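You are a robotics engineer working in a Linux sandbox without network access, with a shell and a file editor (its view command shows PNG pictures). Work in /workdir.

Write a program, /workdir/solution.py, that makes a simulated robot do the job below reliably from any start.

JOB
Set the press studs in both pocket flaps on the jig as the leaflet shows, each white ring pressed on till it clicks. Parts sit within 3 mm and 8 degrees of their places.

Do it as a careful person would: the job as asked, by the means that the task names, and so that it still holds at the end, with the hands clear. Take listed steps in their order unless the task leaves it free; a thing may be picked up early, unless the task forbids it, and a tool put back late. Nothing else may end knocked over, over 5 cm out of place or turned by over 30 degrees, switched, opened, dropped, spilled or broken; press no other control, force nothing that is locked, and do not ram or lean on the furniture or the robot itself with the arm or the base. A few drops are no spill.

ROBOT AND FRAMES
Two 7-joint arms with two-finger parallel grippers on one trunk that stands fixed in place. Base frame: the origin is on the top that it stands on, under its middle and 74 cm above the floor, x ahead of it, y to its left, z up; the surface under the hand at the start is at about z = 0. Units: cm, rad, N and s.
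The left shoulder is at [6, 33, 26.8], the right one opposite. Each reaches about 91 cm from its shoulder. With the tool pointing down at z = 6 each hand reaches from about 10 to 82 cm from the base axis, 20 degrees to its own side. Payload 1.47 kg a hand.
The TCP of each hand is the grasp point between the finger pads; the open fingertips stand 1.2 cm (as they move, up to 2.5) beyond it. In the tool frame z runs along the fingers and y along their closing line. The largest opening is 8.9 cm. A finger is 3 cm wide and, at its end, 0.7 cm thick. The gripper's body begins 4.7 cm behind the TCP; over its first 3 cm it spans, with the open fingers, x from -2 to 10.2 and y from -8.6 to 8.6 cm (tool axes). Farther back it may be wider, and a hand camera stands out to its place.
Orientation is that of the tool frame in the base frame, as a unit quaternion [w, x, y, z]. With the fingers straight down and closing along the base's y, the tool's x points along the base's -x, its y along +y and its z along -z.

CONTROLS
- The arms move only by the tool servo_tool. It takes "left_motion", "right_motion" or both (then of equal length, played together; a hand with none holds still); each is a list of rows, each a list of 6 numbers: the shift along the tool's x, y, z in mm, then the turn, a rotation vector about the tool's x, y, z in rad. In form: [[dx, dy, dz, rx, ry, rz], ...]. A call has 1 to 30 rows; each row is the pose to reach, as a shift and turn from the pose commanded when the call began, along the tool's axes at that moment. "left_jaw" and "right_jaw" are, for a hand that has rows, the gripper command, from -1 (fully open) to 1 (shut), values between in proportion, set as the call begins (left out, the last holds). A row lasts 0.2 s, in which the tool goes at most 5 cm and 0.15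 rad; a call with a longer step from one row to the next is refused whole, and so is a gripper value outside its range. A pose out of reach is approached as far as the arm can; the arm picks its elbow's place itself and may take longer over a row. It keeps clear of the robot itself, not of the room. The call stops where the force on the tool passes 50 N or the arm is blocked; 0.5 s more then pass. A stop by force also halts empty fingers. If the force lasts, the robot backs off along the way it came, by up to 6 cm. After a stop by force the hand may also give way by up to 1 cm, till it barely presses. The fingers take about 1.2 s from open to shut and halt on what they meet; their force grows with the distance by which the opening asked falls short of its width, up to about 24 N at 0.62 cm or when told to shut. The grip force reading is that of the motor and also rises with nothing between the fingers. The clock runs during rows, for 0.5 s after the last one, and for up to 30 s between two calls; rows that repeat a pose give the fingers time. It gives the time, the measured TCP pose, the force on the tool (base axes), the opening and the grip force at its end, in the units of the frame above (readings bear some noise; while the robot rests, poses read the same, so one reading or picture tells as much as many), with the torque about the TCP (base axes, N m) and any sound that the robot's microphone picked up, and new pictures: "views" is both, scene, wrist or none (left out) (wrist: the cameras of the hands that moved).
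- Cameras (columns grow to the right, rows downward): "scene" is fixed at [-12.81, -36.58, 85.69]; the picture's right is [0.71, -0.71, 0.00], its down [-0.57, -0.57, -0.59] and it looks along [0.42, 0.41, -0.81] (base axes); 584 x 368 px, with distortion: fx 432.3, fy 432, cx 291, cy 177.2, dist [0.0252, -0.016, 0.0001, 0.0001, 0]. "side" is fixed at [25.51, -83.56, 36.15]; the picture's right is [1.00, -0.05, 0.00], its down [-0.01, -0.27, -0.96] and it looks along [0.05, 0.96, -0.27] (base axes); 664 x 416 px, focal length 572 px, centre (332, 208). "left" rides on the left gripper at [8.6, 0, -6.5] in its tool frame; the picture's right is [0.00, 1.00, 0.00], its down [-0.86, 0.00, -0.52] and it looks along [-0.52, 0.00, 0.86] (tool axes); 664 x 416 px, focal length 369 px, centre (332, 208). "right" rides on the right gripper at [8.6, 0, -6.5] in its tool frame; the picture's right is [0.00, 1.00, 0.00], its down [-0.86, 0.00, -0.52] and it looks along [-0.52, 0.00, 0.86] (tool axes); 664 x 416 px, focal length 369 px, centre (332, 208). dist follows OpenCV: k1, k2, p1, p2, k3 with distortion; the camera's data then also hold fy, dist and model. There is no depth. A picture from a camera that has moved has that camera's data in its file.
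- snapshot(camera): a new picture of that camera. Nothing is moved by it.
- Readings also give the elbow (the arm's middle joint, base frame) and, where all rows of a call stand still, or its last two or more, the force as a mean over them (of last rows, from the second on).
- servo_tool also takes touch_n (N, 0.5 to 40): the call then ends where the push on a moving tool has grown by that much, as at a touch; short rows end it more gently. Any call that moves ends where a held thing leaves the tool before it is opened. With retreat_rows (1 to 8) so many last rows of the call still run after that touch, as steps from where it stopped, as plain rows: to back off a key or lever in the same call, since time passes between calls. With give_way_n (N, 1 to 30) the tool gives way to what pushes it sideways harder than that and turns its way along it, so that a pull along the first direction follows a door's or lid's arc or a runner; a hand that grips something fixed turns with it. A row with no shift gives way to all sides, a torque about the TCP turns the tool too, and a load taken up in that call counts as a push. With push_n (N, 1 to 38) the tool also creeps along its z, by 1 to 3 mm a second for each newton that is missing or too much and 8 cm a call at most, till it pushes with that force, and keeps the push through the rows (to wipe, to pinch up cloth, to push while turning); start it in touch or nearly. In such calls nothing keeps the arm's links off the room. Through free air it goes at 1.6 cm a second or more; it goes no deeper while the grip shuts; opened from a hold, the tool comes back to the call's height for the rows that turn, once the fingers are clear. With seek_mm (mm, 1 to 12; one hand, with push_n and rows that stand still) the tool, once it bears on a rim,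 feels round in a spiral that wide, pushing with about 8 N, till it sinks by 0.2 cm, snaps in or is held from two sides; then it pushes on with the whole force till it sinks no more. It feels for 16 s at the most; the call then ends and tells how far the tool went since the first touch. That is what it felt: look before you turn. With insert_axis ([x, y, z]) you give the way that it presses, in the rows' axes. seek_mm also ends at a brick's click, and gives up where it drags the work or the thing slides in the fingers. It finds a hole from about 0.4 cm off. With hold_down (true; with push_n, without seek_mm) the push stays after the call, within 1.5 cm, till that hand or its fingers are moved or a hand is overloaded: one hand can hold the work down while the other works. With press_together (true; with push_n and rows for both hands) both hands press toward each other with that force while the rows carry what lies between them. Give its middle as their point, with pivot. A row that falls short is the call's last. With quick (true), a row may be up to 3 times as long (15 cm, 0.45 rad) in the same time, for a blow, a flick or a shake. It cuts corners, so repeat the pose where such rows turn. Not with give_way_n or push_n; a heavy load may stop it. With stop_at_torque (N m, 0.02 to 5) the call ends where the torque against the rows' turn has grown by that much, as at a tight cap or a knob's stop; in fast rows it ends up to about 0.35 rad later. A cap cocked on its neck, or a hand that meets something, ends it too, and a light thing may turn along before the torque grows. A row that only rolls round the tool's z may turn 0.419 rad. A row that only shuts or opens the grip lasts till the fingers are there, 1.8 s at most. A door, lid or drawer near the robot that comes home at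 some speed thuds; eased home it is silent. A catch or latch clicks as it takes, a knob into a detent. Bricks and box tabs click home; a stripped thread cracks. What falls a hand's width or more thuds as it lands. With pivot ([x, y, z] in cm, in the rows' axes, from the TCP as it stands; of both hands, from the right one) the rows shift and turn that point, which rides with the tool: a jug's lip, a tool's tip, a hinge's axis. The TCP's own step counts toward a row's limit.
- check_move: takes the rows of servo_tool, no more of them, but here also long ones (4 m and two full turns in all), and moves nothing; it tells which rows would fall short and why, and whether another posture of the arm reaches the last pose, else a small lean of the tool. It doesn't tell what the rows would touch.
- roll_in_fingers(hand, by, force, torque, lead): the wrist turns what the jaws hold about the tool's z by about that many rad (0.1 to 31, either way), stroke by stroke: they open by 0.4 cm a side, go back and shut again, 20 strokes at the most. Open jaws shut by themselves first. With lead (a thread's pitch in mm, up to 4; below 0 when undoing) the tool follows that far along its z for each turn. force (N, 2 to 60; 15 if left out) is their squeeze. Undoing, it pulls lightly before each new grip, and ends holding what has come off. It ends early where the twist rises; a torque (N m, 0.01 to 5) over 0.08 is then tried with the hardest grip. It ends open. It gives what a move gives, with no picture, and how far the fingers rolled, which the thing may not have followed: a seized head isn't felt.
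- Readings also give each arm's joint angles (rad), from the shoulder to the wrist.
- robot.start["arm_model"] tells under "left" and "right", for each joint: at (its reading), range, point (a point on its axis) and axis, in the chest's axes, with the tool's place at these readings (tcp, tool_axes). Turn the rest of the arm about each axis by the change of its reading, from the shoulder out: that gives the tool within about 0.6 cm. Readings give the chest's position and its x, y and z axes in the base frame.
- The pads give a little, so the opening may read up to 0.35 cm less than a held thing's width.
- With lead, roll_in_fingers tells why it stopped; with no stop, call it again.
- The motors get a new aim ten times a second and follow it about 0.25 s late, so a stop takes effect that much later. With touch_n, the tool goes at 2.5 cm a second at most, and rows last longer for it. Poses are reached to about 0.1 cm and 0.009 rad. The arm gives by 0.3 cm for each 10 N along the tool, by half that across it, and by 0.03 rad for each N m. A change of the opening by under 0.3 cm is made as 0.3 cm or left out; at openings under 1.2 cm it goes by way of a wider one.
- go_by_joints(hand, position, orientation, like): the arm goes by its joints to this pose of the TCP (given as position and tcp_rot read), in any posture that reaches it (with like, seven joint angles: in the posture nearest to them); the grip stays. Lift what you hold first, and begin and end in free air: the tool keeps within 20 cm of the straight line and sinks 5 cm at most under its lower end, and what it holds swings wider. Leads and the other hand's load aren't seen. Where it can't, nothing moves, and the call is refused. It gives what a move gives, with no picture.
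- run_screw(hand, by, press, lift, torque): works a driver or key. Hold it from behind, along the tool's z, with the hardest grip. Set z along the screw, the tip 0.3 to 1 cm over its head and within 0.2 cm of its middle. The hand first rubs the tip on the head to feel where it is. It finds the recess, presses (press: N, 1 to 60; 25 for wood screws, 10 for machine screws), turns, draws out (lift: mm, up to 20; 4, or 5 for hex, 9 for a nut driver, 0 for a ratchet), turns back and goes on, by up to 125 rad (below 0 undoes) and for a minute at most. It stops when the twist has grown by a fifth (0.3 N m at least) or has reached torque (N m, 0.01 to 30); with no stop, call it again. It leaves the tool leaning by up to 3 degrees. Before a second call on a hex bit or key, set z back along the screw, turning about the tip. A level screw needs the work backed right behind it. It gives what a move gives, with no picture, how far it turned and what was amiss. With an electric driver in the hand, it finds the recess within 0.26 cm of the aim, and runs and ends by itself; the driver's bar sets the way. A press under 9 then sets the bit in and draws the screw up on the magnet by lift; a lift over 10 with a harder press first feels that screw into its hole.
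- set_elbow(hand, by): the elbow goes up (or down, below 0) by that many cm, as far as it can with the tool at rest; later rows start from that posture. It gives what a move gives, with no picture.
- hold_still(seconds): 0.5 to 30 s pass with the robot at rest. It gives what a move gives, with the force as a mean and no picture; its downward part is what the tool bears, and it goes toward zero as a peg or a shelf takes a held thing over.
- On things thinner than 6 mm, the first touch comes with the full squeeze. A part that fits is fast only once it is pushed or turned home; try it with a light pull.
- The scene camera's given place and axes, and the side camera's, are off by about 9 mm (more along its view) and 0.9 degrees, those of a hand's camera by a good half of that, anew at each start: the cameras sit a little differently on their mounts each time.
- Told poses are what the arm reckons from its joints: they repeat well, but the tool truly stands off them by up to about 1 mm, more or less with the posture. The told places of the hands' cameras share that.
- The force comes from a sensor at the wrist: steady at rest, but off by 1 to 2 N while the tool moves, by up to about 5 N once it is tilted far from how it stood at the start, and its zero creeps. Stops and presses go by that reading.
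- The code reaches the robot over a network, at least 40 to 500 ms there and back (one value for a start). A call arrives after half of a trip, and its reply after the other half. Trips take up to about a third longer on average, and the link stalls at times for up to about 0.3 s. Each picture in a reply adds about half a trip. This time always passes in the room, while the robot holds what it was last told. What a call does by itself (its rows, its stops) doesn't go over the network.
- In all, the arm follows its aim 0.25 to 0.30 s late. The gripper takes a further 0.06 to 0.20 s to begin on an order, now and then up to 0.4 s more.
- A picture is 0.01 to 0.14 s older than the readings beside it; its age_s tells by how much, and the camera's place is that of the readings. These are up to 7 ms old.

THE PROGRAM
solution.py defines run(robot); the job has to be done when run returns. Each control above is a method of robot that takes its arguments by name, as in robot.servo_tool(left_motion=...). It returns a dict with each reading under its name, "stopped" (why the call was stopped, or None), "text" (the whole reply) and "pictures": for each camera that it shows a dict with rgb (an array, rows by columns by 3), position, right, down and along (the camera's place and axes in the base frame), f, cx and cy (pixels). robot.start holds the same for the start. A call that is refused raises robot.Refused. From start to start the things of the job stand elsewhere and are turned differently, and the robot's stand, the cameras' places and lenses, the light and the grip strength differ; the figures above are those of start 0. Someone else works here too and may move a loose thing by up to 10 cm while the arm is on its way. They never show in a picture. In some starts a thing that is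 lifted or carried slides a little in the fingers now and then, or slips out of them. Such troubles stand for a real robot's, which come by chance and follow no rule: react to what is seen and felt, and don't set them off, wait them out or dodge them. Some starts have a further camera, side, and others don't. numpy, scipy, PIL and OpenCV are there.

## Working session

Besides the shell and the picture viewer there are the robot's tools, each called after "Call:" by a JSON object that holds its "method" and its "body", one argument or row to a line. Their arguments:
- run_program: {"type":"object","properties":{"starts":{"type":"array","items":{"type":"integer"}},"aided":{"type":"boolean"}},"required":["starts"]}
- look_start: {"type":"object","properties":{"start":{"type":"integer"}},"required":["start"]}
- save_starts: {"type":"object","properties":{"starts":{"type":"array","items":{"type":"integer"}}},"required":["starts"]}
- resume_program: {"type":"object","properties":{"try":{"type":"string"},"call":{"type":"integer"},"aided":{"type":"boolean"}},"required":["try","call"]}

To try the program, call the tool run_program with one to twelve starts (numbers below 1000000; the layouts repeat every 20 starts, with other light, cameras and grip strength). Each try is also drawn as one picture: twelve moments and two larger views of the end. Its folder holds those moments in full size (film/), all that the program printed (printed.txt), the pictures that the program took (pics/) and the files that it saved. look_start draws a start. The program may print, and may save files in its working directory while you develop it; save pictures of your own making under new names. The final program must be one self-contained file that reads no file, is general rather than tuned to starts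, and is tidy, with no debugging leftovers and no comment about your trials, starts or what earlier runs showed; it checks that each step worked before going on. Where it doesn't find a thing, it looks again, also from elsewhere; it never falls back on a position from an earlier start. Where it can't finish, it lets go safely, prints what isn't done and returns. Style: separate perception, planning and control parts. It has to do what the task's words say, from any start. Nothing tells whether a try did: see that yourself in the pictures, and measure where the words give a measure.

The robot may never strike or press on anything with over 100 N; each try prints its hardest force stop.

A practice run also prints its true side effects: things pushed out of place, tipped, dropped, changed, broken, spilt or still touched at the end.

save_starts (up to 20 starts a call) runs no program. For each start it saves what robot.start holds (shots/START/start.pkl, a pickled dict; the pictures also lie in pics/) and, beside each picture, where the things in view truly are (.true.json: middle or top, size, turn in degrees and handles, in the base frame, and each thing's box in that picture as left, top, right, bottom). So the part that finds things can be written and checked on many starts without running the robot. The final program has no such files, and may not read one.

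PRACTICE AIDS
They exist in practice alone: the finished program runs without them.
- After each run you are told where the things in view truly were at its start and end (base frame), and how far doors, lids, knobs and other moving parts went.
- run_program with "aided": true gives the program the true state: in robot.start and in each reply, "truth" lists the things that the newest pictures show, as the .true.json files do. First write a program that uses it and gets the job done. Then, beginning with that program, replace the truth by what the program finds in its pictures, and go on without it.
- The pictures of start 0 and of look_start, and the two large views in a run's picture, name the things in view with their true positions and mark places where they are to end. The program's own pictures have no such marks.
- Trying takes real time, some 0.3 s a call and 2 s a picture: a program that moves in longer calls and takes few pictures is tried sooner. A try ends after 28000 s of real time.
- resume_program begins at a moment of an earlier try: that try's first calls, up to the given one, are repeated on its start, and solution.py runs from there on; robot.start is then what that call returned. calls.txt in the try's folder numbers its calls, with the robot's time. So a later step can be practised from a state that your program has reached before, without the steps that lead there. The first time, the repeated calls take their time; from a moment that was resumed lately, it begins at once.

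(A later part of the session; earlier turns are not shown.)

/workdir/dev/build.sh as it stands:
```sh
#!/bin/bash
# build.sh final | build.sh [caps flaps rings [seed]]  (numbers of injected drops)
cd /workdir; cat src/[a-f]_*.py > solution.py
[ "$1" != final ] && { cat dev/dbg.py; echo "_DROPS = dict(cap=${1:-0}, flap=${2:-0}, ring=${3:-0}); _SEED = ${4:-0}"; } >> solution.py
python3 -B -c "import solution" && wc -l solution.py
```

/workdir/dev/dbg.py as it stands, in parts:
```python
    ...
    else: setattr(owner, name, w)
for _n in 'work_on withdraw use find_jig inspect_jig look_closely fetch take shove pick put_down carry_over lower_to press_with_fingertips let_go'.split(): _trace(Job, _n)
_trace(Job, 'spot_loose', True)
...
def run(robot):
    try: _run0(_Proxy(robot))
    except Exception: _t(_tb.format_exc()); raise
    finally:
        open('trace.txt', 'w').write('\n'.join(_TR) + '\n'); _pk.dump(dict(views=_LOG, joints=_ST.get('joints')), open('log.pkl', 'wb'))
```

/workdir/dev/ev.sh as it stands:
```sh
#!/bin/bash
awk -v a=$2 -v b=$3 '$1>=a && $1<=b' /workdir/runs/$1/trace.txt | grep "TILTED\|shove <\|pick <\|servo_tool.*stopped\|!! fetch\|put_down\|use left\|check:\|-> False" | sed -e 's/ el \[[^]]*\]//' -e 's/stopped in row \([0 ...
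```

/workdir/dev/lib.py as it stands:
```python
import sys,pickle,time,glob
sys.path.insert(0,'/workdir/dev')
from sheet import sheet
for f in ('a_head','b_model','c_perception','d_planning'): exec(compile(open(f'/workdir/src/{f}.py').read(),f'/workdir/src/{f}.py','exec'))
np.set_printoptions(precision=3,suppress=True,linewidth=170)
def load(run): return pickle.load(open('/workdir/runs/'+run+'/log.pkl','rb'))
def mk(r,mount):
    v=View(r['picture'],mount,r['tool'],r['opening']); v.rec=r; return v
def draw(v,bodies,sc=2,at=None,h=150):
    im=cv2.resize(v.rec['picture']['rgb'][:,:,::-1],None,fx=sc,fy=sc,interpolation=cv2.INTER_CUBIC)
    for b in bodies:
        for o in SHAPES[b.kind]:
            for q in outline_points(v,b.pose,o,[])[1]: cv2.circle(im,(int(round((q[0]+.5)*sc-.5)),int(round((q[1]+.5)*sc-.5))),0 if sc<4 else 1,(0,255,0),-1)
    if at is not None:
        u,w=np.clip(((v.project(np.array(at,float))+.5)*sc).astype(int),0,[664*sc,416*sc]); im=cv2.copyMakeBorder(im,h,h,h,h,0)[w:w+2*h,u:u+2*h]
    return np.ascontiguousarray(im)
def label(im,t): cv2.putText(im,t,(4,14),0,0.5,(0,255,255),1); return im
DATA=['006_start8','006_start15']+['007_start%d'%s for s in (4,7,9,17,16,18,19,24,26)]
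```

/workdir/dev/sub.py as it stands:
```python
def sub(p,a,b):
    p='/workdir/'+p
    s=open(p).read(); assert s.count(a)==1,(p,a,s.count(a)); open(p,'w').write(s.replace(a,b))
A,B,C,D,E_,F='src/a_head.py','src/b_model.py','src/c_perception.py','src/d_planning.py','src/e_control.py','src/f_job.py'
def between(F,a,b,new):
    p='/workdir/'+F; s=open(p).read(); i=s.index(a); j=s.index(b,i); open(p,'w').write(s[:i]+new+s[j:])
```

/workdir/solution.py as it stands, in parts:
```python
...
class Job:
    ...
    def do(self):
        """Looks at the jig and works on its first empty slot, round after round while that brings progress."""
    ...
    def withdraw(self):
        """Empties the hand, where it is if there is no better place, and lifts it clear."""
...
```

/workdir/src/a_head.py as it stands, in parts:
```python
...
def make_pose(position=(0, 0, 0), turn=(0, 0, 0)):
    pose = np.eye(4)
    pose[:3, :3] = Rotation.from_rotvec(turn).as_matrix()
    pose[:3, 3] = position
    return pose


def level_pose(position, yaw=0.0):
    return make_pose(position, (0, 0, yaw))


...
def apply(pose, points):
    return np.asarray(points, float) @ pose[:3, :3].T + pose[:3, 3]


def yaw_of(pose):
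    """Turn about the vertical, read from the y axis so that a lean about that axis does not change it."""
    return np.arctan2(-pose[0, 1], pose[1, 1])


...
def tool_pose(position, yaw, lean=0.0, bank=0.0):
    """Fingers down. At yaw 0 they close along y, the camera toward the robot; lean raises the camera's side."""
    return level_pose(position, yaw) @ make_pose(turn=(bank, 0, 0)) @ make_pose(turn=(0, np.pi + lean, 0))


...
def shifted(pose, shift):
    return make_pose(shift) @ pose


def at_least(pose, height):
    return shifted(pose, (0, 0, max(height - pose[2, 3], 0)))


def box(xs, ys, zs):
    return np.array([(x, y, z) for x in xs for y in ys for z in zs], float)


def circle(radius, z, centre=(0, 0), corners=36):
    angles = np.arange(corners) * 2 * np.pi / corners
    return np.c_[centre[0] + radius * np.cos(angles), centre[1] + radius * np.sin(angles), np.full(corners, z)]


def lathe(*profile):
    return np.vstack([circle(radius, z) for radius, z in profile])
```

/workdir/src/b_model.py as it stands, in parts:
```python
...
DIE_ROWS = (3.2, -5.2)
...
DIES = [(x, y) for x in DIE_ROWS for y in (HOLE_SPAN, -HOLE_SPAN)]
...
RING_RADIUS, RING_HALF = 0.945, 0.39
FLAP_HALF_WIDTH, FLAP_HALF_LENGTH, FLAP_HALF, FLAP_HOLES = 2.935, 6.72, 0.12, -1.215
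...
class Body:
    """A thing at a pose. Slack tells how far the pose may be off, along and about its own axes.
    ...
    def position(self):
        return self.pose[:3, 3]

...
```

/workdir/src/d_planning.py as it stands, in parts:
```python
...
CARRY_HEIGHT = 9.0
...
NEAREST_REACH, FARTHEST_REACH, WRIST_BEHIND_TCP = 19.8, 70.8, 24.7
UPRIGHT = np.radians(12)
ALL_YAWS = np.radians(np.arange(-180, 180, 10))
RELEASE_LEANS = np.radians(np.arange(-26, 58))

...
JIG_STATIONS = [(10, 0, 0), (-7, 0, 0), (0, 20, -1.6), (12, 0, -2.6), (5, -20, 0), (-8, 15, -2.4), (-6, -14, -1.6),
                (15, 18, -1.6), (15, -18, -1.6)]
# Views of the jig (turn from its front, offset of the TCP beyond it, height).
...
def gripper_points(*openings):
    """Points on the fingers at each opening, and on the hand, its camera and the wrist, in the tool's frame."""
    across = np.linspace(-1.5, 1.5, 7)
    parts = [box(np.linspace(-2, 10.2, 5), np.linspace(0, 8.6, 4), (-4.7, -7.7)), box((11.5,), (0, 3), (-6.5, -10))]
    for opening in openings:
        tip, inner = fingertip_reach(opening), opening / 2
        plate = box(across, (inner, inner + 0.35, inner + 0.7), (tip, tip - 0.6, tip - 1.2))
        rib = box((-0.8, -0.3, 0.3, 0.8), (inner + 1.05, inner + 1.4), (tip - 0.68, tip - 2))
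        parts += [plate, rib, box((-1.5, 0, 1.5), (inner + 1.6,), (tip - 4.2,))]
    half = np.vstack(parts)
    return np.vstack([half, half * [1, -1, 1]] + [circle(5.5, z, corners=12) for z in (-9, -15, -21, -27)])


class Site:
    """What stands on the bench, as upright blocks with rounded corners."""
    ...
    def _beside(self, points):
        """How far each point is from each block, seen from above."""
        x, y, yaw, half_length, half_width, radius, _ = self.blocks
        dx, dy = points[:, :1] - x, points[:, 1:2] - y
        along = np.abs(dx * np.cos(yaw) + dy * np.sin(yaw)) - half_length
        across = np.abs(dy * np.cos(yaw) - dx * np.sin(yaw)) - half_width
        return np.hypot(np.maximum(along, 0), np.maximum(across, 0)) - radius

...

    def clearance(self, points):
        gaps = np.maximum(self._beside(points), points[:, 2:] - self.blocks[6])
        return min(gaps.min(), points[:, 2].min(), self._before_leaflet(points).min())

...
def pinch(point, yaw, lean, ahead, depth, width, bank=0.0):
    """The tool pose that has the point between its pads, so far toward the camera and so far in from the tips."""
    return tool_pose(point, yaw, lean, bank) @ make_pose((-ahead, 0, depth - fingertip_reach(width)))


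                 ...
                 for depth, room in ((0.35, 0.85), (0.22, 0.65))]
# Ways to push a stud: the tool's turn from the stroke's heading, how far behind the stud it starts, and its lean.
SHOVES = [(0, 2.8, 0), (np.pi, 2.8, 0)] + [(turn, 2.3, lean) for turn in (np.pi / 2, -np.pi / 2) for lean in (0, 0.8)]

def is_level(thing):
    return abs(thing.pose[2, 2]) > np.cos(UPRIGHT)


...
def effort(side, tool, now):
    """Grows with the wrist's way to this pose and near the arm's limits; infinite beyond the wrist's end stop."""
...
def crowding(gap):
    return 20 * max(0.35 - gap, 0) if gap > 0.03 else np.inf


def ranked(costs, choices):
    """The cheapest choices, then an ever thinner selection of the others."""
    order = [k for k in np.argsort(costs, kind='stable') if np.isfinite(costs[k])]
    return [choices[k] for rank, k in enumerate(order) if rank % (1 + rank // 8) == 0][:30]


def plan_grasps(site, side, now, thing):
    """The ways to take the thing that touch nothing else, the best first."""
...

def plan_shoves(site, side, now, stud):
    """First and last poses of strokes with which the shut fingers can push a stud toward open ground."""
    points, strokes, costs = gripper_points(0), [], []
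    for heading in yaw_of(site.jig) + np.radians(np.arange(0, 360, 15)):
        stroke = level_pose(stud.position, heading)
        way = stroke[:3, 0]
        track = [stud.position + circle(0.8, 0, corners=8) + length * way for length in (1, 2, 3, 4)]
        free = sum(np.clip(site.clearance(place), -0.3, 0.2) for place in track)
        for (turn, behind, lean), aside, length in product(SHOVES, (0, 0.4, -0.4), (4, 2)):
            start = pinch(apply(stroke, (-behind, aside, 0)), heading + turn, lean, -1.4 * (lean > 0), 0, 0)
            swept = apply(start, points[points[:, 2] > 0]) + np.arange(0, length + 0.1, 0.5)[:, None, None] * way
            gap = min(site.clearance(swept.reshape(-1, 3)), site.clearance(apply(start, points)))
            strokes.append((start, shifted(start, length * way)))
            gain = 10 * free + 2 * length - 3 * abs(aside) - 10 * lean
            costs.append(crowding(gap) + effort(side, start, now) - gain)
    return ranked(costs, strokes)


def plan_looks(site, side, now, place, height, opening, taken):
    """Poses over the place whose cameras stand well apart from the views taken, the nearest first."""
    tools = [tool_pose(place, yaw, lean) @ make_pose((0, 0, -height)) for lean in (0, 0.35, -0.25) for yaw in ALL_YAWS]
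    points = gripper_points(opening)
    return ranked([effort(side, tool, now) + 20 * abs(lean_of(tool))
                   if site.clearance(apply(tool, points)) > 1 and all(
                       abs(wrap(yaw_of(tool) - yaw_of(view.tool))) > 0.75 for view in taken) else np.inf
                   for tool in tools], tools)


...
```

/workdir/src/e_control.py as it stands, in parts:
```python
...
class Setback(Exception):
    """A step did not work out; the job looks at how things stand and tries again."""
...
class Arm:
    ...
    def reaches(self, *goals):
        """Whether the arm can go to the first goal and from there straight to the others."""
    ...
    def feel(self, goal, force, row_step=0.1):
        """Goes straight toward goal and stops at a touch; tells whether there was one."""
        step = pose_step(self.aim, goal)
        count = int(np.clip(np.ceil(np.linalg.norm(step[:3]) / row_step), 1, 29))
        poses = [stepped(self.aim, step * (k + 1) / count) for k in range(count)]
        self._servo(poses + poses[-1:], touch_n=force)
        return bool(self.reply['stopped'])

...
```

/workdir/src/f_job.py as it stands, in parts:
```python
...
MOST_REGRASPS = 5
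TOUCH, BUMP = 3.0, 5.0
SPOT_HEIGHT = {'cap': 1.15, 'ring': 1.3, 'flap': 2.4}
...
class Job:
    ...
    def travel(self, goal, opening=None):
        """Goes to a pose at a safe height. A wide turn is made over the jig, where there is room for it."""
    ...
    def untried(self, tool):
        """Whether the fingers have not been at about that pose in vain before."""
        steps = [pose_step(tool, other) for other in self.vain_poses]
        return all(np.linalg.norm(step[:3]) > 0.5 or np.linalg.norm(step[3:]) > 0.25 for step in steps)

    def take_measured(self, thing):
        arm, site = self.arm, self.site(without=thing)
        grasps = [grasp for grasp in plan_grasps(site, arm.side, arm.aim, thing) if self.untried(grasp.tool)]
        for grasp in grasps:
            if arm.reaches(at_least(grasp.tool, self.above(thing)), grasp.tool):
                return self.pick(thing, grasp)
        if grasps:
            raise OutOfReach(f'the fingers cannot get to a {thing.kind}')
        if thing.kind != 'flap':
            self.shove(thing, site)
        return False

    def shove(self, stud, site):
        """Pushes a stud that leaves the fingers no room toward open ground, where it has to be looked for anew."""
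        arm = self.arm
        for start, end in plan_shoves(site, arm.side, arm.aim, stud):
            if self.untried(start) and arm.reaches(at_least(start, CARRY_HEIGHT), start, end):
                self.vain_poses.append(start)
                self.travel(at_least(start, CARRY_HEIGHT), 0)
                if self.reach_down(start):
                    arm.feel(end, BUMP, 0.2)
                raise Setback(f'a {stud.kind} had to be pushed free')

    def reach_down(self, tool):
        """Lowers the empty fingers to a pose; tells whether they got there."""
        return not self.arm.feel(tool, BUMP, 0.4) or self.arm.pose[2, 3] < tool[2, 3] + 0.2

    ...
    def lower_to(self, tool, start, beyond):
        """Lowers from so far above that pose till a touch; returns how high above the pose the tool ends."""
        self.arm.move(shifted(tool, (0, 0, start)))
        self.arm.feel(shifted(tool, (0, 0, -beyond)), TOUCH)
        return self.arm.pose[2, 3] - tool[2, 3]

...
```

```bash
cd /workdir/dev; python3 - <<'EOF'
from sub import *
between(D,"# Ways to push a stud:","\n\ndef is_level",'''# Ways to put a fingertip on a stud: the opening, and where in the tool's y that fingertip is.
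FINGERTIPS = [(0, 0)] + [(WIDE_OPENING, side * (WIDE_OPENING + 0.7) / 2) for side in (1, -1)]
''')
sub(D,"UPRIGHT = np.radians(12)\n","UPRIGHT = np.radians(12)\nWIDE_OPENING = 8.0\n")
between(D,"def plan_shoves","def plan_looks",'''def plan_tracks(site, stud):
    """Ways for a stud to slide to where there is room around it: shifts for a step aside and a straight run."""
    rim, around = circle(RING_RADIUS, 0, corners=12), lathe((1.6, 0), (2.4, 0))
    tracks, costs = [], []
    for heading, aside in product(yaw_of(site.jig) + np.arange(8) * np.pi / 4, np.arange(-1.2, 1.3, 0.2)):
        runs = apply(level_pose((0, 0, 0), heading), box(np.arange(0, 10, 0.5), (aside,), (0,)))
        rubbing = np.cumsum([np.clip(-site.clearance(stud.position + run + rim), 0, 0.5) for run in runs])
        hemmed = [np.mean(site.height(stud.position + run + around) > stud.position[2]) for run in runs]
        falling = [site.height(stud.position + run + 0.7 * rim).min() < stud.position[2] - 1 for run in runs]
        ends = 8 * rubbing + 40 * np.array(hemmed) + 10 * np.array(falling) + 0.3 * np.linalg.norm(runs, axis=1)
        end = 3 + np.argmin(ends[3:])
        tracks.append((runs[0], runs[end]))
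        costs.append(ends[end] + abs(aside))
    return [(tracks[k], costs[k]) for k in np.argsort(costs)[:8]]


def plan_drags(site, side, now, stud):
    """Ways to slide a stud free under a fingertip: the opening and the tool's poses, the first on the stud's top."""
    points = np.vstack(stud.solids)
    top = points[points[:, 2] > points[:, 2].max() - 0.15].mean(axis=0)
    drags, costs = [], []
    for (track, cost), (opening, tip), turn in product(plan_tracks(site, stud), FINGERTIPS, range(4)):
        shifts = np.vstack([np.linspace(0, track[0], 3), np.linspace(*track, 12)])
        hand = gripper_points(opening)
        for ahead, aside in product((0, 1.2, -1.2), (0, 0.4, -0.4, 0.8, -0.8)):
            tool = pinch(top, yaw_of(site.jig) + turn * np.pi / 2, 0, ahead, 0, opening)
            tool = tool @ make_pose((0, aside - tip, 0))
            swept = (apply(tool, hand[hand[:, 2] > -1]) + shifts[:, None]).reshape(-1, 3)
            gap = site.clearance(np.vstack([swept, apply(tool, hand), apply(tool, hand) + track[1]]))
            drags.append((opening, [tool] + [shifted(tool, shift) for shift in track]))
            costs.append(cost + crowding(gap) + effort(side, tool, now) + abs(ahead) + 4 * abs(aside))
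    return ranked(costs, drags)


''')
between(F,"    def shove(","    def reach_down",'''    def drag(self, stud, site):
        """Slides a stud that leaves the fingers no room toward open ground, where it has to be looked for anew."""
        arm = self.arm
        for opening, (start, *track) in plan_drags(site, arm.side, arm.aim, stud):
            if self.untried(start) and arm.reaches(at_least(start, CARRY_HEIGHT), start, *track):
                self.vain_poses.append(start)
                self.travel(at_least(start, CARRY_HEIGHT), opening)
                height = self.lower_to(start, 1.0, 0.4)
                if height < 0.4:
                    for pose in track:
                        arm.feel(shifted(pose, (0, 0, height - 0.1)), SNAG, 0.3)
                raise Setback(f'a {stud.kind} had to be pulled free')

''')
sub(F,"self.shove(thing, site)","self.drag(thing, site)")
sub(F,"TOUCH, BUMP = 3.0, 5.0","TOUCH, BUMP, SNAG = 3.0, 5.0, 10.0")
sub(D,"(15, 18, -1.6), (15, -18, -1.6)]","(15, 18, -1.6), (15, -18, -1.6), (0.5, 0, -1.6)]")
EOF
sed -i 's/take shove pick/take drag pick/' dbg.py; sed -i 's/shove </drag </' ev.sh
cat > t23.py <<'EOF'
from lib import *
J=level_pose((31.2,0.5,0))
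seated=[Body('flap',J@make_pose((x-FLAP_HOLES,0,3.74))) for x in DIE_ROWS]+[Body('cap',J@make_pose((*d,3.55))) for d in DIES]+[Body('ring',J@make_pose((*d,4.28))) for d in DIES[:3]]
site=Site(J,seated); now=tool_pose((31,0,10),-1)
for p,tilt in (((.2,-.6,2.69),0),((.5,-2.2,2.69),0),((.6,-3.3,2.69),0),((.5,4.7,2.69),0),((-.5,1.5,3.24),90),((-.8,0,2.69),0),((1.3,1,2.69),0),((1.6,5.8,2.69),0),((-7.5,0,2.69),0)):
    b=Body('ring',J@make_pose(p,(0,np.radians(tilt),0))); t=time.time(); P=plan_drags(site,'right',now,b)
    print(p,tilt,'%.1fs'%(time.time()-t),len(P),'grasps',len(plan_grasps(site,'right',now,b)))
    for o,T in P[:2]: print('   ',o,np.degrees(yaw_of(T[0])).round(),[ (x[:3,3]-J[:3,3]).round(2).tolist() for x in T], 'end',(b.position+T[2][:3,3]-T[0][:3,3]-J[:3,3]).round(2))
EOF
python3 t23.py
```

```text
(0.2, -0.6, 2.69) 0 7.6s 20 grasps 0
    8.0 -90.0 [[-4.15, -0.6, 4.57], [-4.15, -0.6, 4.57], [-4.15, -7.6, 4.57]] end [ 0.2  -7.6   2.69]
    8.0 -90.0 [[4.95, -0.6, 4.57], [5.15, -0.6, 4.57], [5.15, -7.6, 4.57]] end [ 0.4  -7.6   2.69]
(0.5, -2.2, 2.69) 0 6.6s 19 grasps 0
    8.0 -90.0 [[5.25, -2.2, 4.57], [5.25, -2.2, 4.57], [5.25, -7.7, 4.57]] end [ 0.5  -7.7   2.69]
    8.0 -90.0 [[-4.25, -2.2, 4.57], [-4.25, -2.2, 4.57], [-4.25, -7.7, 4.57]] end [ 0.5  -7.7   2.69]
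(0.6, -3.3, 2.69) 0 7.1s 16 grasps 0
    8.0 -90.0 [[-4.15, -3.3, 4.57], [-4.15, -3.3, 4.57], [-4.15, -7.3, 4.57]] end [ 0.6  -7.3   2.69]
    8.0 -90.0 [[4.95, -2.1, 4.57], [5.15, -2.1, 4.57], [5.15, -6.1, 4.57]] end [ 0.8  -7.3   2.69]
(0.5, 4.7, 2.69) 0 7.7s 20 grasps 0
    8.0 -90.0 [[-3.85, 5.9, 4.57], [-3.45, 5.9, 4.57], [-3.45, 8.9, 4.57]] end [0.9  7.7  2.69]
    8.0 -90.0 [[-3.85, 5.9, 4.57], [-3.25, 5.9, 4.57], [-3.25, 8.9, 4.57]] end [1.1  7.7  2.69]
(-0.5, 1.5, 3.24) 90 7.4s 20 grasps 14
    8.0 -90.0 [[3.92, 0.3, 5.64], [4.92, 0.3, 5.64], [4.92, 6.3, 5.64]] end [0.5  7.5  3.24]
    8.0 -90.0 [[-4.78, 0.3, 5.64], [-3.78, 0.3, 5.64], [-3.78, 6.3, 5.64]] end [0.5  7.5  3.24]
(-0.8, 0, 2.69) 0 7.4s 0 grasps 0
(1.3, 1, 2.69) 0 7.9s 6 grasps 0
    8.0 -90.0 [[5.25, 1.0, 4.57], [5.05, 1.0, 4.57], [5.05, 7.5, 4.57]] end [1.1  7.5  2.69]
    8.0 -90.0 [[5.25, -0.2, 4.57], [5.05, -0.2, 4.57], [5.05, 6.3, 4.57]] end [1.1  7.5  2.69]
(1.6, 5.8, 2.69) 0 7.7s 20 grasps 0
    8.0 -90.0 [[5.95, 7.0, 4.57], [5.75, 7.0, 4.57], [5.75, 8.5, 4.57]] end [1.4  7.3  2.69]
    8.0 -90.0 [[5.95, 7.0, 4.57], [5.1, 7.85, 4.57], [6.16, 8.91, 4.57]] end [1.81 7.71 2.69]
(-7.5, 0, 2.69) 0 7.7s 20 grasps 2
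    8.0 -0.0 [[-8.7, 4.35, 4.57], [-9.1, 4.35, 4.57], [-9.1, -2.15, 4.57]] end [-7.9  -6.5   2.69]
    8.0 -0.0 [[-8.7, 4.35, 4.57], [-9.1, 4.35, 4.57], [-9.1, 10.85, 4.57]] end [-7.9   6.5   2.69]
```

```bash
cd /workdir/dev; python3 - <<'EOF'
from sub import *
between(D,"def plan_tracks","def plan_looks",'''def plan_tracks(site, stud):
    """The best ways for a stud to slide to where it has room: shifts for a step aside and a straight run, and a cost."""
    tracks = []
    for heading, aside in product(yaw_of(site.jig) + np.arange(8) * np.pi / 4, np.arange(-1.2, 1.3, 0.15)):
        shifts = apply(level_pose((0, 0, 0), heading), box(np.arange(0, 10, 0.5), (aside,), (0,)))
        room = site.room(stud.position + shifts)
        falls = site.height(stud.position + shifts + shifts[1] - shifts[0]) < stud.position[2] - 1.1
        costs = (4 * np.cumsum(np.maximum(RING_RADIUS - room, 0)) - 12 * np.minimum(room, 2.2) + 15 * falls
                 + 0.3 * np.linalg.norm(shifts, axis=1) + abs(aside))
        end = 3 + np.argmin(costs[3:])
        tracks.append((shifts[[0, end]], costs[end]))
    return sorted(tracks, key=lambda track: track[1])[:6]


def plan_drags(site, side, now, stud):
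    """Ways to slide a stud free under a fingertip: the opening and the tool's poses, the first on the stud's top."""
    points = np.vstack(stud.solids)
    top = points[points[:, 2] > points[:, 2].max() - 0.15].mean(axis=0)
    drags, costs = [], []
    for (track, cost), (opening, tip), turn in product(plan_tracks(site, stud), FINGERTIPS, range(4)):
        shifts = np.vstack([np.linspace(0, track[0], 2, endpoint=False), np.linspace(*track, 6)])
        hand = gripper_points(opening)
        for ahead, aside in product((0, 1.2), (0, 0.35, -0.35, 0.7, -0.7)):
            tool = pinch(top, yaw_of(site.jig) + turn * np.pi / 2, 0, ahead, 0, opening)
            tool = tool @ make_pose((0, aside - tip, 0))
            gap = site.clearance((apply(tool, hand) + shifts[:, None]).reshape(-1, 3))
            drags.append((opening, [tool] + [shifted(tool, shift) for shift in track]))
            costs.append(cost + crowding(gap) + effort(side, tool, now) + 2 * ahead + 4 * abs(aside))
    return ranked(costs, drags)


''')
sub(D,'''    def clearance(self, points):''','''    def room(self, points):
        """How far each point is from what stands higher than it."""
        return np.where(self.blocks[6] > points[:, 2:], self._beside(points), np.inf).min(axis=1)

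    def clearance(self, points):''')
EOF
python3 t23.py
```

```text
(0.2, -0.6, 2.69) 0 2.9s 20 grasps 0
    8.0 -90.0 [[4.9, -0.6, 4.57], [4.9, -0.6, 4.57], [4.9, 0.9, 4.57]] end [0.2  0.9  2.69]
    8.0 -90.0 [[-4.5, -0.6, 4.57], [-4.5, -0.6, 4.57], [-4.5, 0.9, 4.57]] end [0.2  0.9  2.69]
(0.5, -2.2, 2.69) 0 2.8s 16 grasps 0
    8.0 -90.0 [[5.2, -2.2, 4.57], [5.2, -2.2, 4.57], [5.2, -7.7, 4.57]] end [ 0.5  -7.7   2.69]
    8.0 -90.0 [[-4.2, -2.2, 4.57], [-4.2, -2.2, 4.57], [-4.2, -7.7, 4.57]] end [ 0.5  -7.7   2.69]
(0.6, -3.3, 2.69) 0 3.1s 13 grasps 0
    8.0 -90.0 [[5.3, -3.3, 4.57], [5.3, -3.3, 4.57], [5.3, -7.8, 4.57]] end [ 0.6  -7.8   2.69]
    8.0 -90.0 [[-4.1, -3.3, 4.57], [-4.1, -3.3, 4.57], [-4.1, -7.8, 4.57]] end [ 0.6  -7.8   2.69]
(0.5, 4.7, 2.69) 0 2.9s 11 grasps 0
    8.0 90.0 [[-3.85, 5.9, 4.57], [-3.25, 5.9, 4.57], [-3.25, 8.9, 4.57]] end [1.1  7.7  2.69]
    8.0 90.0 [[-3.85, 5.9, 4.57], [-3.4, 5.9, 4.57], [-3.4, 8.9, 4.57]] end [0.95 7.7  2.69]
(-0.5, 1.5, 3.24) 90 3.1s 20 grasps 14
    8.0 -0.0 [[-0.43, 5.85, 5.64], [0.32, 5.85, 5.64], [0.32, 4.35, 5.64]] end [0.25 0.   3.24]
    0 -0.0 [[-0.43, 1.5, 6.55], [0.32, 1.5, 6.55], [0.32, 0.0, 6.55]] end [ 0.25 -0.    3.24]
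(-0.8, 0, 2.69) 0 3.1s 0 grasps 0
(1.3, 1, 2.69) 0 3.0s 0 grasps 0
(1.6, 5.8, 2.69) 0 2.9s 20 grasps 0
    8.0 -90.0 [[-3.45, 5.8, 4.57], [-3.45, 5.8, 4.57], [-3.45, 7.3, 4.57]] end [1.6  7.3  2.69]
    8.0 -0.0 [[1.6, 10.85, 4.57], [1.6, 10.85, 4.57], [1.6, 12.35, 4.57]] end [1.6  7.3  2.69]
(-7.5, 0, 2.69) 0 2.9s 20 grasps 2
    8.0 -90.0 [[-12.55, 0.0, 4.57], [-13.0, 0.0, 4.57], [-13.0, 6.0, 4.57]] end [-7.95  6.    2.69]
    8.0 -90.0 [[-12.55, 0.0, 4.57], [-13.0, 0.0, 4.57], [-13.0, -6.0, 4.57]] end [-7.95 -6.    2.69]
```

```bash
cd /workdir/dev; python3 - <<'EOF'
from sub import *
between(D,"def plan_tracks","def plan_looks",'''def plan_tracks(site, stud, heading):
    """The best ways for a stud to slide to where it has room: shifts for a step aside and a run, and a cost."""
    tracks = []
    for aside in np.arange(-1.2, 1.3, 0.15):
        shifts = apply(level_pose((0, 0, 0), heading), box(np.arange(0, 10, 0.5), (aside,), (0,)))
        room = site.room(stud.position + shifts)
        falls = site.height(stud.position + shifts + shifts[1] - shifts[0]) < stud.position[2] - 1.1
        costs = (3 * np.cumsum(np.maximum(RING_RADIUS - room, 0)) + 30 * np.maximum(1.7 - room, 0) + 15 * falls
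                 + 0.3 * np.linalg.norm(shifts, axis=1) + abs(aside))
        end = 2 + np.argmin(costs[2:])
        tracks.append((shifts[[0, end]], costs[end]))
    return sorted(tracks, key=lambda track: track[1])[:2]


def plan_drags(site, side, now, stud):
    """Ways to slide a stud free under a fingertip: the opening and the tool's poses, the first on the stud's top."""
    points, yaws = np.vstack(stud.solids), yaw_of(site.jig) + np.arange(8) * np.pi / 4
    top = points[points[:, 2] > points[:, 2].max() - 0.15].mean(axis=0)
    tracks = [track for heading in yaws for track in plan_tracks(site, stud, heading)]
    drags, costs = [], []
    for (opening, tip), yaw, ahead, aside in product(FINGERTIPS, yaws[::2], (0, 1.2), (0, 0.35, -0.35, 0.7, -0.7)):
        tool = pinch(top, yaw, 0, ahead, 0, opening) @ make_pose((0, aside - tip, 0))
        hand = apply(tool, gripper_points(opening))
        if site.clearance(hand) > 0:
            for track, cost in tracks:
                gap = site.clearance(np.vstack([hand + shift for shift in (0, *np.linspace(*track, 7))]))
                drags.append((opening, [tool] + [shifted(tool, shift) for shift in track]))
                costs.append(cost + crowding(gap) + effort(side, tool, now) + 2 * ahead + 4 * abs(aside))
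    return ranked(costs, drags)


''')
EOF
python3 t23.py
```

```text
(0.2, -0.6, 2.69) 0 1.3s 20 grasps 0
    8.0 -90.0 [[4.9, -0.6, 4.57], [5.2, -0.6, 4.57], [5.2, -7.6, 4.57]] end [ 0.5  -7.6   2.69]
    8.0 -90.0 [[-4.5, -0.6, 4.57], [-4.2, -0.6, 4.57], [-4.2, -7.6, 4.57]] end [ 0.5  -7.6   2.69]
(0.5, -2.2, 2.69) 0 0.9s 17 grasps 0
    8.0 -90.0 [[5.2, -2.2, 4.57], [5.2, -2.2, 4.57], [5.2, -7.7, 4.57]] end [ 0.5  -7.7   2.69]
    8.0 -90.0 [[-4.2, -2.2, 4.57], [-4.2, -2.2, 4.57], [-4.2, -7.7, 4.57]] end [ 0.5  -7.7   2.69]
(0.6, -3.3, 2.69) 0 0.7s 13 grasps 0
    8.0 -90.0 [[5.3, -3.3, 4.57], [5.3, -3.3, 4.57], [5.3, -7.8, 4.57]] end [ 0.6  -7.8   2.69]
    8.0 -90.0 [[-4.1, -3.3, 4.57], [-4.1, -3.3, 4.57], [-4.1, -7.8, 4.57]] end [ 0.6  -7.8   2.69]
(0.5, 4.7, 2.69) 0 0.9s 20 grasps 0
    8.0 -90.0 [[-4.2, 4.7, 4.57], [-4.05, 4.7, 4.57], [-4.05, 7.7, 4.57]] end [0.65 7.7  2.69]
    8.0 -90.0 [[5.2, 4.7, 4.57], [5.35, 4.7, 4.57], [5.35, 7.7, 4.57]] end [0.65 7.7  2.69]
(-0.5, 1.5, 3.24) 90 5.1s 20 grasps 14
    8.0 -90.0 [[3.92, 0.3, 5.64], [5.12, 0.3, 5.64], [5.12, 6.3, 5.64]] end [0.7  7.5  3.24]
    8.0 -90.0 [[-4.78, 0.3, 5.64], [-3.58, 0.3, 5.64], [-3.58, 6.3, 5.64]] end [0.7  7.5  3.24]
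(-0.8, 0, 2.69) 0 0.5s 0 grasps 0
(1.3, 1, 2.69) 0 0.6s 10 grasps 0
    8.0 -90.0 [[5.3, 1.0, 4.57], [4.45, 0.15, 4.57], [5.16, -0.56, 4.57]] end [ 1.16 -0.56  2.69]
    8.0 -90.0 [[5.3, 1.0, 4.57], [4.56, 0.26, 4.57], [5.26, -0.45, 4.57]] end [ 1.26 -0.45  2.69]
(1.6, 5.8, 2.69) 0 1.8s 20 grasps 0
    8.0 -90.0 [[-3.45, 5.8, 4.57], [-3.45, 5.8, 4.57], [-3.45, 6.8, 4.57]] end [1.6  6.8  2.69]
    8.0 -90.0 [[-3.45, 5.8, 4.57], [-3.6, 5.8, 4.57], [-3.6, 6.8, 4.57]] end [1.45 6.8  2.69]
(-7.5, 0, 2.69) 0 1.3s 20 grasps 2
    8.0 -90.0 [[-12.55, 0.0, 4.57], [-13.75, 0.0, 4.57], [-13.75, 1.0, 4.57]] end [-8.7   1.    2.69]
    8.0 -90.0 [[-12.55, 0.0, 4.57], [-13.75, 0.0, 4.57], [-13.75, -1.0, 4.57]] end [-8.7  -1.    2.69]
```

```bash
cd /workdir/dev; cat > resume.py <<'EOF'
# resume.py RUN CALL : appends a harness that restores the job's state as it was at the inspection ending at CALL
import sys,re,pickle,numpy as np
run,call=sys.argv[1],int(sys.argv[2]); d='/workdir/runs/'+run
L=pickle.load(open(d+'/log.pkl','rb'))['views']
l=[l for l in open(d+'/trace.txt') if ' state ' in l and int(l.split()[0])<=call][-1]
flags=l.split()[3]; jig=[float(x) for x in l.split('jig [')[1].split(']')[0].split()]
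M={r['side']:r['mount'].tolist() for r in L if r['call']<=call}; side=[r['side'] for r in L if r['call']<=call][-1]
open('/workdir/solution.py','a').write(f'''
def _run0(robot):
    job = Job(robot); job.jig = level_pose({jig}); job.arm = job.arms[{side!r}]
    for s, m in {M!r}.items(): job.arms[s].mount[:] = m; job.arms[s].calibrated = True
    for s, f in zip(job.slots, {flags!r}): s.done = f != '-'
    try: job.do()
    finally: job.withdraw()
    print('left:', [s.name for s in job.slots if not s.done])
''')
EOF
./build.sh; python3 resume.py 023_start22 434; tail -8 ../solution.py
```

```text
1638 solution.py

def _run0(robot):
    job = Job(robot); job.jig = level_pose([31.27, 0.53, 0.0]); job.arm = job.arms['right']
    for s, m in {'right': [-0.28026185869786546, -0.38936167417413836, 0.19291626823796504, -0.0016677731590923112, -0.007623923752481768, -0.005140520361765769]}.items(): job.arms[s].mount[:] = m; job.arms[s].calibrated = True
    for s, f in zip(job.slots, 'ccccffrrr-'): s.done = f != '-'
    try: job.do()
    finally: job.withdraw()
    print('left:', [s.name for s in job.slots if not s.done])
```

Call:
{"method": "resume_program", "body": {
  "try": "023_start22",
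  "call": 434,
  "aided": true
}}

```text
start 22: the program crashed; ended at 732 s after 0 calls; force stops 0; side effects: none; picture: runs/031_start22/film.png
truly, at the start (base frame, cm): sewn pocket flap middle [42.2, 19.5, 2.4], turned -87.0 degrees; sewn pocket flap middle [42.2, -18.5, 2.4], turned -93.0 degrees; stud cap middle [18.5, -0.7, 0.7], turned -18.0 degrees; stud cap middle [28.6, 27.6, 1.6], turned -31.0 degrees; stud cap middle [49.3, 17.0, 1.6], turned 178.0 degrees; stud cap middle [49.3, 10.3, 1.6], turned 168.0 degrees; stud ring middle [25.7, -15.0, 1.9], turned -90.0 degrees; stud ring middle [25.7, -21.0, 1.9], turned -90.0 degrees; stud ring middle [31.7, -15.0, 1.9], turned -90.0 degrees; stud ring middle [31.7, -21.0, 1.9], turned -90.0 degrees; press stud leaflet middle [63.5, 1.5, 13.3], turned -90.0 degrees; press stud board middle [36.2, 0.5, 1.2], turned -90.0 degrees; stud jig middle [31.2, 0.5, 2.5], turned -90.0 degrees
truly, at the end (base frame, cm): sewn pocket flap middle [35.6, 0.4, 3.8], turned -90.0 degrees; sewn pocket flap middle [27.2, 0.4, 3.8], turned -91.0 degrees; stud cap middle [26.0, -2.7, 4.0], turned 140.0 degrees; stud cap middle [26.1, 3.7, 4.0], turned 8.0 degrees; stud cap middle [34.4, -2.7, 4.0], turned -131.0 degrees; stud cap middle [34.4, 3.6, 4.0], turned -133.0 degrees; stud ring middle [34.4, -2.7, 4.3], turned -94.0 degrees; stud ring middle [31.3, -0.1, 2.7], turned -64.0 degrees; stud ring middle [34.4, 3.6, 4.3], turned -87.0 degrees; stud ring middle [26.1, 3.7, 4.3], turned -94.0 degrees; stud jig middle [31.2, 0.5, 2.5], turned -90.0 degrees; press stud board middle [36.2, 0.5, 1.2], turned -90.0 degrees; press stud leaflet middle [63.5, 1.5, 13.3], turned -90.0 degrees
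Traceback (most recent call last):
  File "solution.py", line 1634, in run
    try: _run0(_Proxy(robot))
         ~~~~~^^^^^^^^^^^^^^^
  File "solution.py", line 1641, in _run0
    job = Job(robot); job.jig = level_pose([31.27, 0.53, 0.0]); job.arm = job.arms['right']
  File "solution.py", line 1611, in _init
    _i(self, robot); _ST['job'] = self; _ST['rng'] = np.random.default_rng(int(abs(robot.start['pictures']['scene']['position'][0]) * 1000) + _SEED)
                                                                                   ~~~~~~~~~~~~~~~~~~~~~~~^^^^^^^^^
KeyError: 'scene'
```

```bash
cd /workdir/dev; sed -i "s/robot.start\['pictures'\]\['scene'\]\['position'\]\[0\]/robot.start['pictures'].get('scene', {'position': [0]})['position'][0]/" dbg.py; ./build.sh; python3 resume.py 023_start22 434
```

```text
1638 solution.py
```

Call:
{"method": "resume_program", "body": {
  "try": "023_start22",
  "call": 434,
  "aided": true
}}

```text
start 22: the program ran to its end; ended at 1124 s after 209 calls; force stops 0; side effects: none; picture: runs/032_start22/film.png
truly, at the start (base frame, cm): sewn pocket flap middle [42.2, 19.5, 2.4], turned -87.0 degrees; sewn pocket flap middle [42.2, -18.5, 2.4], turned -93.0 degrees; stud cap middle [18.5, -0.7, 0.7], turned -18.0 degrees; stud cap middle [28.6, 27.6, 1.6], turned -31.0 degrees; stud cap middle [49.3, 17.0, 1.6], turned 178.0 degrees; stud cap middle [49.3, 10.3, 1.6], turned 168.0 degrees; stud ring middle [25.7, -15.0, 1.9], turned -90.0 degrees; stud ring middle [25.7, -21.0, 1.9], turned -90.0 degrees; stud ring middle [31.7, -15.0, 1.9], turned -90.0 degrees; stud ring middle [31.7, -21.0, 1.9], turned -90.0 degrees; press stud leaflet middle [63.5, 1.5, 13.3], turned -90.0 degrees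; press stud board middle [36.2, 0.5, 1.2], turned -90.0 degrees; stud jig middle [31.2, 0.5, 2.5], turned -90.0 degrees
truly, at the end (base frame, cm): sewn pocket flap middle [35.6, 0.4, 3.8], turned -90.0 degrees; sewn pocket flap middle [27.1, 0.4, 3.8], turned -90.0 degrees; stud cap middle [26.0, -2.7, 4.0], turned 142.0 degrees; stud cap middle [26.0, 3.7, 4.0], turned 6.0 degrees; stud ring middle [34.4, -2.8, 4.3], turned -94.0 degrees; stud ring middle [26.0, -2.7, 4.3], turned 140.0 degrees; stud ring middle [34.4, 3.7, 4.3], turned -87.0 degrees; stud ring middle [26.0, 3.7, 4.3], turned -96.0 degrees; stud jig middle [31.2, 0.5, 2.5], turned -90.0 degrees; press stud board middle [36.2, 0.5, 1.2], turned -90.0 degrees; press stud leaflet middle [63.5, 1.5, 13.3], turned -90.0 degrees
Trying again: the fingers met something beside the ring
Trying again: the fingers met something beside the ring
Trying again: a ring had to be pulled free
Trying again: the fingers met something beside the ring
Trying again: the fingers met something beside the ring
Trying again: the fingers met something beside the ring
left: []
```

```bash
cd /workdir; r=$(ls runs | tail -1); sed -e 's/ el \[[^]]*\]//' -e 's/stopped in row \([0-9]*\) ([a-z]* hand): the force on the tool changed.*/TOUCH r\1/' -e 's/  */ /g' runs/$r/trace.txt | grep -v "refind \[v[0-9]* v\|spot_loose\| fit \|use right" | cut -c1-150 | head -70
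```

```text
 0 0 inspect_jig 
 4 737 state ccccffrrr- jig [31.25 0.53 0. ] y-0 l0 mount [-0.28 -0.39 0.19 -0.17 -0.76 -0.51]
 4 737 work_on the near right ring
 4 737 fetch ring
 7 742 TILTED ring [31.3, -0.1, 2.7] 180
 7 742 take <ring [31.36 -0.08 2.69] yaw -0 tilt 0.0 sup 0.00>
 7 742 look_closely <ring [31.36 -0.08 2.69] yaw -0 tilt 0.0 sup 0.00>
 13 750 -> <ring [31.34 -0.1 2.62] yaw -0 tilt 180.0 sup 0.96>
 14 750 pick <ring [31.34 -0.1 2.62] yaw -0 tilt 180.0 sup 0.96> <grasp [30.15 -0.1 5.03] y-180 l56 open 3.0 cost -15.0>
 17 760 truth [('ring', [31.3, -0.1, 2.7], 180, array([-5.13, -0.05, 4.79]))]
 17 760 refind [v5] <ring [31.37 -0.05 2.62] yaw -0 tilt 180.0 sup 0.80> step [-0.04 0.06 0. -0. 0. 0. ]
 18 764 servo_tool right [30.17, -0.07, 5.69] F [0.1, 0.5, -0.9] w 2.96 0.1 TOUCH r12
 18 764 !! pick Setback('the fingers met something beside the ring')
 18 764 !! take Setback('the fingers met something beside the ring')
 18 764 !! fetch Setback('the fingers met something beside the ring')
 18 764 !! work_on Setback('the fingers met something beside the ring')
 18 764 inspect_jig 
 22 774 go_by_joints right [31.61, -0.89, 15.0] F [0.0, 0.0, 0.4] w 1.56 0.2 [ 1. -0.1 -0.1 2.4 -0. 0.8 -0.9] None 
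 25 779 state ccccffrrr- jig [31.26 0.53 0. ] y-0 l0 mount [-0.28 -0.39 0.19 -0.17 -0.76 -0.51]
 25 779 work_on the near right ring
 25 779 fetch ring
 28 782 take <ring [31.44 -0.14 2.69] yaw -0 tilt 0.0 sup 0.00>
 28 782 look_closely <ring [31.44 -0.14 2.69] yaw -0 tilt 0.0 sup 0.00>
 34 791 -> <ring [31.32 -0.08 2.68] yaw -0 tilt 180.0 sup 0.95>
 35 791 pick <ring [31.32 -0.08 2.68] yaw -0 tilt 180.0 sup 0.95> <grasp [32.5 -0.08 5.09] y-0 l56 open 3.0 cost -15.0>
 37 797 truth [('ring', [31.3, -0.1, 2.7], 180, array([-5.05, 0. , 4.89]))]
 37 797 refind [v11] <ring [31.34 -0.1 2.68] yaw -0 tilt 180.0 sup 0.69> step [-0.03 -0.02 0. -0. 0. 0. ]
 38 801 servo_tool right [32.52, -0.08, 5.64] F [0.6, -1.8, 1.2] w 2.96 0.0 TOUCH r13
 38 801 !! pick Setback('the fingers met something beside the ring')
 38 801 !! take Setback('the fingers met something beside the ring')
 38 801 !! fetch Setback('the fingers met something beside the ring')
 38 801 !! work_on Setback('the fingers met something beside the ring')
 38 801 inspect_jig 
 44 811 state ccccffrrr- jig [31.27 0.54 0. ] y-0 l0 mount [-0.28 -0.39 0.19 -0.17 -0.76 -0.51]
 44 811 work_on the near right ring
 44 811 fetch ring
 47 816 take <ring [31.41 -0.13 2.69] yaw -0 tilt 0.0 sup 0.00>
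 47 816 look_closely <ring [31.41 -0.13 2.69] yaw -0 tilt 0.0 sup 0.00>
 53 824 -> <ring [31.33 -0.08 2.66] yaw -0 tilt 180.0 sup 0.95>
 53 824 drag <ring [31.33 -0.08 2.66] yaw -0 tilt 180.0 sup 0.95>
 55 830 lower_to [36.03 -0.1 4.57] y-90 l-0 1.00 0.40
 57 835 servo_tool right [36.09, -0.06, 4.6] F [-0.4, -0.3, 1.0] w 8.04 0.6 TOUCH r14
 57 835 -> 0.03
 59 843 !! drag Setback('a ring had to be pulled free')
 59 843 !! take Setback('a ring had to be pulled free')
 59 843 !! fetch Setback('a ring had to be pulled free')
 59 843 !! work_on Setback('a ring had to be pulled free')
 59 843 inspect_jig 
 65 852 state ccccffrrr- jig [31.26 0.54 0. ] y-0 l0 mount [-0.28 -0.39 0.19 -0.17 -0.76 -0.51]
 65 852 work_on the near right ring
 65 852 fetch ring
 68 856 TILTED ring [31.8, 7.6, 2.7] 180
 68 856 take <ring [31.87 7.67 2.69] yaw -0 tilt 0.0 sup 0.00>
 68 856 look_closely <ring [31.87 7.67 2.69] yaw -0 tilt 0.0 sup 0.00>
 74 865 -> <ring [31.77 7.64 2.67] yaw -0 tilt 180.0 sup 0.84>
 75 865 pick <ring [31.77 7.64 2.67] yaw -0 tilt 180.0 sup 0.84> <grasp [31.18 6.61 5.08] y-120 l56 open 3.0 cost -15.0>
 77 872 truth [('ring', [31.8, 7.6, 2.7], 180, array([-5.17, 0.03, 4.88]))]
 77 872 refind [v22] <ring [31.76 7.65 2.67] yaw -0 tilt 180.0 sup 0.97> step [ 0.01 0.01 0. -0. 0. 0. ]
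 78 876 servo_tool right [31.2, 6.77, 5.39] F [0.8, -0.3, 0.1] w 3.0 0.0 TOUCH r13
 78 876 !! pick Setback('the fingers met something beside the ring')
 78 876 !! take Setback('the fingers met something beside the ring')
 78 876 !! fetch Setback('the fingers met something beside the ring')
 78 876 !! work_on Setback('the fingers met something beside the ring')
 78 876 inspect_jig 
 84 887 state ccccffrrr- jig [31.27 0.54 0. ] y-0 l0 mount [-0.28 -0.39 0.19 -0.17 -0.76 -0.51]
 84 887 work_on the near right ring
 84 887 fetch ring
 87 890 take <ring [31.84 7.69 2.69] yaw -0 tilt 0.0 sup 0.00>
 87 890 look_closely <ring [31.84 7.69 2.69] yaw -0 tilt 0.0 sup 0.00>
 93 899 -> <ring [31.84 7.65 2.59] yaw -0 tilt 180.0 sup 0.84>
```

```bash
cd /workdir/dev; python3 - <<'EOF'
from sub import *
sub(D,'''    across = np.linspace(-1.5, 1.5, 7)
''','')
sub(D,'''        plate = box(across, (inner, inner + 0.35, inner + 0.7), (tip, tip - 0.6, tip - 1.2))
''','''        end = box(np.linspace(-1.5, 1.5, 11), (inner, inner + 0.35, inner + 0.7), (tip,))
        edges = box((-1.5, 1.5), (inner, inner + 0.7), tip - np.arange(0.3, 3.4, 0.3))
''')
sub(D,"parts += [plate, rib,","parts += [end, edges, rib,")
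EOF
python3 t23.py | grep grasps; cd ..; grep "pick <\|TOUCH\|stopped in row\|put_down\|TILTED" runs/032_start22/trace.txt | tail -22 | sed -e 's/ el \[[^]]*\]//' -e 's/stopped in row \([0-9]*\) ([a-z]* hand): the force on the tool changed.*/TOUCH r\1/' -e 's/  */ /g' | cut -c1-140
```

```text
(0.2, -0.6, 2.69) 0 1.7s 20 grasps 0
(0.5, -2.2, 2.69) 0 1.1s 17 grasps 0
(0.6, -3.3, 2.69) 0 0.8s 13 grasps 0
(0.5, 4.7, 2.69) 0 0.9s 20 grasps 0
(-0.5, 1.5, 3.24) 90 6.2s 20 grasps 14
(-0.8, 0, 2.69) 0 0.7s 0 grasps 0
(1.3, 1, 2.69) 0 0.8s 10 grasps 0
(1.6, 5.8, 2.69) 0 2.2s 20 grasps 0
(-7.5, 0, 2.69) 0 1.4s 20 grasps 2
 7 742 TILTED ring [31.3, -0.1, 2.7] 180
 14 750 pick <ring [31.34 -0.1 2.62] yaw -0 tilt 180.0 sup 0.96> <grasp [30.15 -0.1 5.03] y-180 l56 open 3.0 cost -15.0>
 18 764 servo_tool right [30.17, -0.07, 5.69] F [0.1, 0.5, -0.9] w 2.96 0.1 TOUCH r12
 35 791 pick <ring [31.32 -0.08 2.68] yaw -0 tilt 180.0 sup 0.95> <grasp [32.5 -0.08 5.09] y-0 l56 open 3.0 cost -15.0>
 38 801 servo_tool right [32.52, -0.08, 5.64] F [0.6, -1.8, 1.2] w 2.96 0.0 TOUCH r13
 57 835 servo_tool right [36.09, -0.06, 4.6] F [-0.4, -0.3, 1.0] w 8.04 0.6 TOUCH r14
 68 856 TILTED ring [31.8, 7.6, 2.7] 180
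 75 865 pick <ring [31.77 7.64 2.67] yaw -0 tilt 180.0 sup 0.84> <grasp [31.18 6.61 5.08] y-120 l56 open 3.0 cost -15.0>
 78 876 servo_tool right [31.2, 6.77, 5.39] F [0.8, -0.3, 0.1] w 3.0 0.0 TOUCH r13
 94 899 pick <ring [31.84 7.65 2.59] yaw -0 tilt 180.0 sup 0.84> <grasp [30.82 7.05 5. ] y-150 l56 open 3.0 cost -15.0>
 97 911 servo_tool right [30.85, 7.11, 5.36] F [0.4, 0.2, -1.1] w 3.0 0.1 TOUCH r13
114 939 pick <ring [31.81 7.64 2.63] yaw -0 tilt 180.0 sup 0.90> <grasp [30.64 7.43 5.04] y-170 l56 open 3.0 cost -15.0>
118 953 servo_tool right [30.69, 7.47, 5.88] F [0.3, 0.9, -0.9] w 2.96 0.1 TOUCH r12
135 982 pick <ring [31.82 7.63 2.6 ] yaw -0 tilt 180.0 sup 0.90> <grasp [32.94 8.04 5.01] y20 l56 open 3.0 cost -15.0>
140 996 put_down 
153 1022 TILTED ring [30.9, 12.2, 1.9] 90
167 1046 pick <ring [30.93 12.27 1.86] yaw -120 tilt 88.8 sup 0.89> <grasp [30.93 12.27 4.01] y-120 l-0 open 2.7 cost 12.0>
173 1060 put_down 
189 1083 pick <ring [31.09 12.68 1.28] yaw -0 tilt 0.0 sup 0.86> <grasp [31.09 12.68 3.61] y-140 l-0 open 3.0 cost 0.0>
199 1105 servo_tool right [26.02, -2.59, 6.76] F [-0.4, 0.4, 2.1] w 1.88 24.5 TOUCH r16
```

```bash
cd /workdir; grep -A3 " pick <" runs/023_start24/trace.txt | grep "pick <\|refind" | tail -8 | cut -c1-170; echo; for d in runs/01[2-9]* runs/02* runs/03*; do grep -A3 " pick <" $d/trace.txt 2>/dev/null | grep refind | sed 's/.*<\(\w*\) .*tilt \([0-9.]*\) sup \([0-9.]*\)>.*/\3 \1 \2/' ; done | sort | awk '$1<0.62' | tr '\n' ';'
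```

```text
542   877   pick <ring [30.76 -2.63  3.21] yaw 1 tilt 92.0 sup 0.73> <SNATCH [30.77 -2.62  6.41] y-80 l-0 open 1.6 cost 30.0>
544   884    refind [v143] <ring [30.75 -2.65  3.2 ] yaw 1 tilt 92.0 sup 0.37> step [ 0.01 -0.03 -0.01 -0.    0.   -0.  ]
603   986   pick <ring [30.75 -2.65  3.2 ] yaw 1 tilt 91.8 sup 0.71> <SNATCH [30.75 -2.65  6.4 ] y-80 l-0 open 1.6 cost 30.0>
605   992    refind [v163] <ring [30.74 -2.67  3.2 ] yaw 1 tilt 91.8 sup 0.40> step [ 0.   -0.02 -0.01 -0.    0.   -0.  ]
664  1094   pick <ring [30.75 -2.65  3.2 ] yaw 1 tilt 92.2 sup 0.77> <SNATCH [30.77 -2.64  6.4 ] y-80 l-0 open 1.6 cost 30.0>
666  1101    refind [v183] <ring [30.74 -2.67  3.18] yaw 1 tilt 92.2 sup 0.36> step [ 0.02 -0.02 -0.01  0.   -0.    0.  ]
725  1203   pick <ring [30.76 -2.62  3.22] yaw 1 tilt 91.7 sup 0.76> <SNATCH [30.76 -2.62  6.42] y-80 l-0 open 1.6 cost 30.0>
727  1209    refind [v203] <ring [30.75 -2.63  3.21] yaw 1 tilt 91.7 sup 0.44> step [ 0.01 -0.01 -0.01  0.   -0.    0.  ]

0.00 cap 0.0;0.11 cap 5.5;0.31 ring 97.0;0.34 cap 50.3;0.35 cap 128.4;0.36 ring 92.2;0.37 ring 3.7;0.37 ring 92.0;0.40 cap 128.9;0.40 cap 129.1;0.40 cap 129.2;0.40 ring 91.8;0.41 ring 3.4;0.41 ring 89.9;0.42 cap 128.6;0.42 ring 2.3;0.43 ring 2.1;0.43 ring 2.8;0.43 ring 3.1;0.44 cap 129.0;0.44 ring 91.7;0.45 cap 128.6;0.46 ring 2.1;0.46 ring 3.7;0.47 cap 5.8;0.47 ring 85.7;0.48 ring 2.8;0.50 cap 129.2;0.51 cap 6.0;0.51 ring 89.8;0.52 cap 5.0;0.52 ring 89.9;0.52 ring 90.6;0.56 cap 142.5;0.57 ring 88.6;0.58 ring 80.6;
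```

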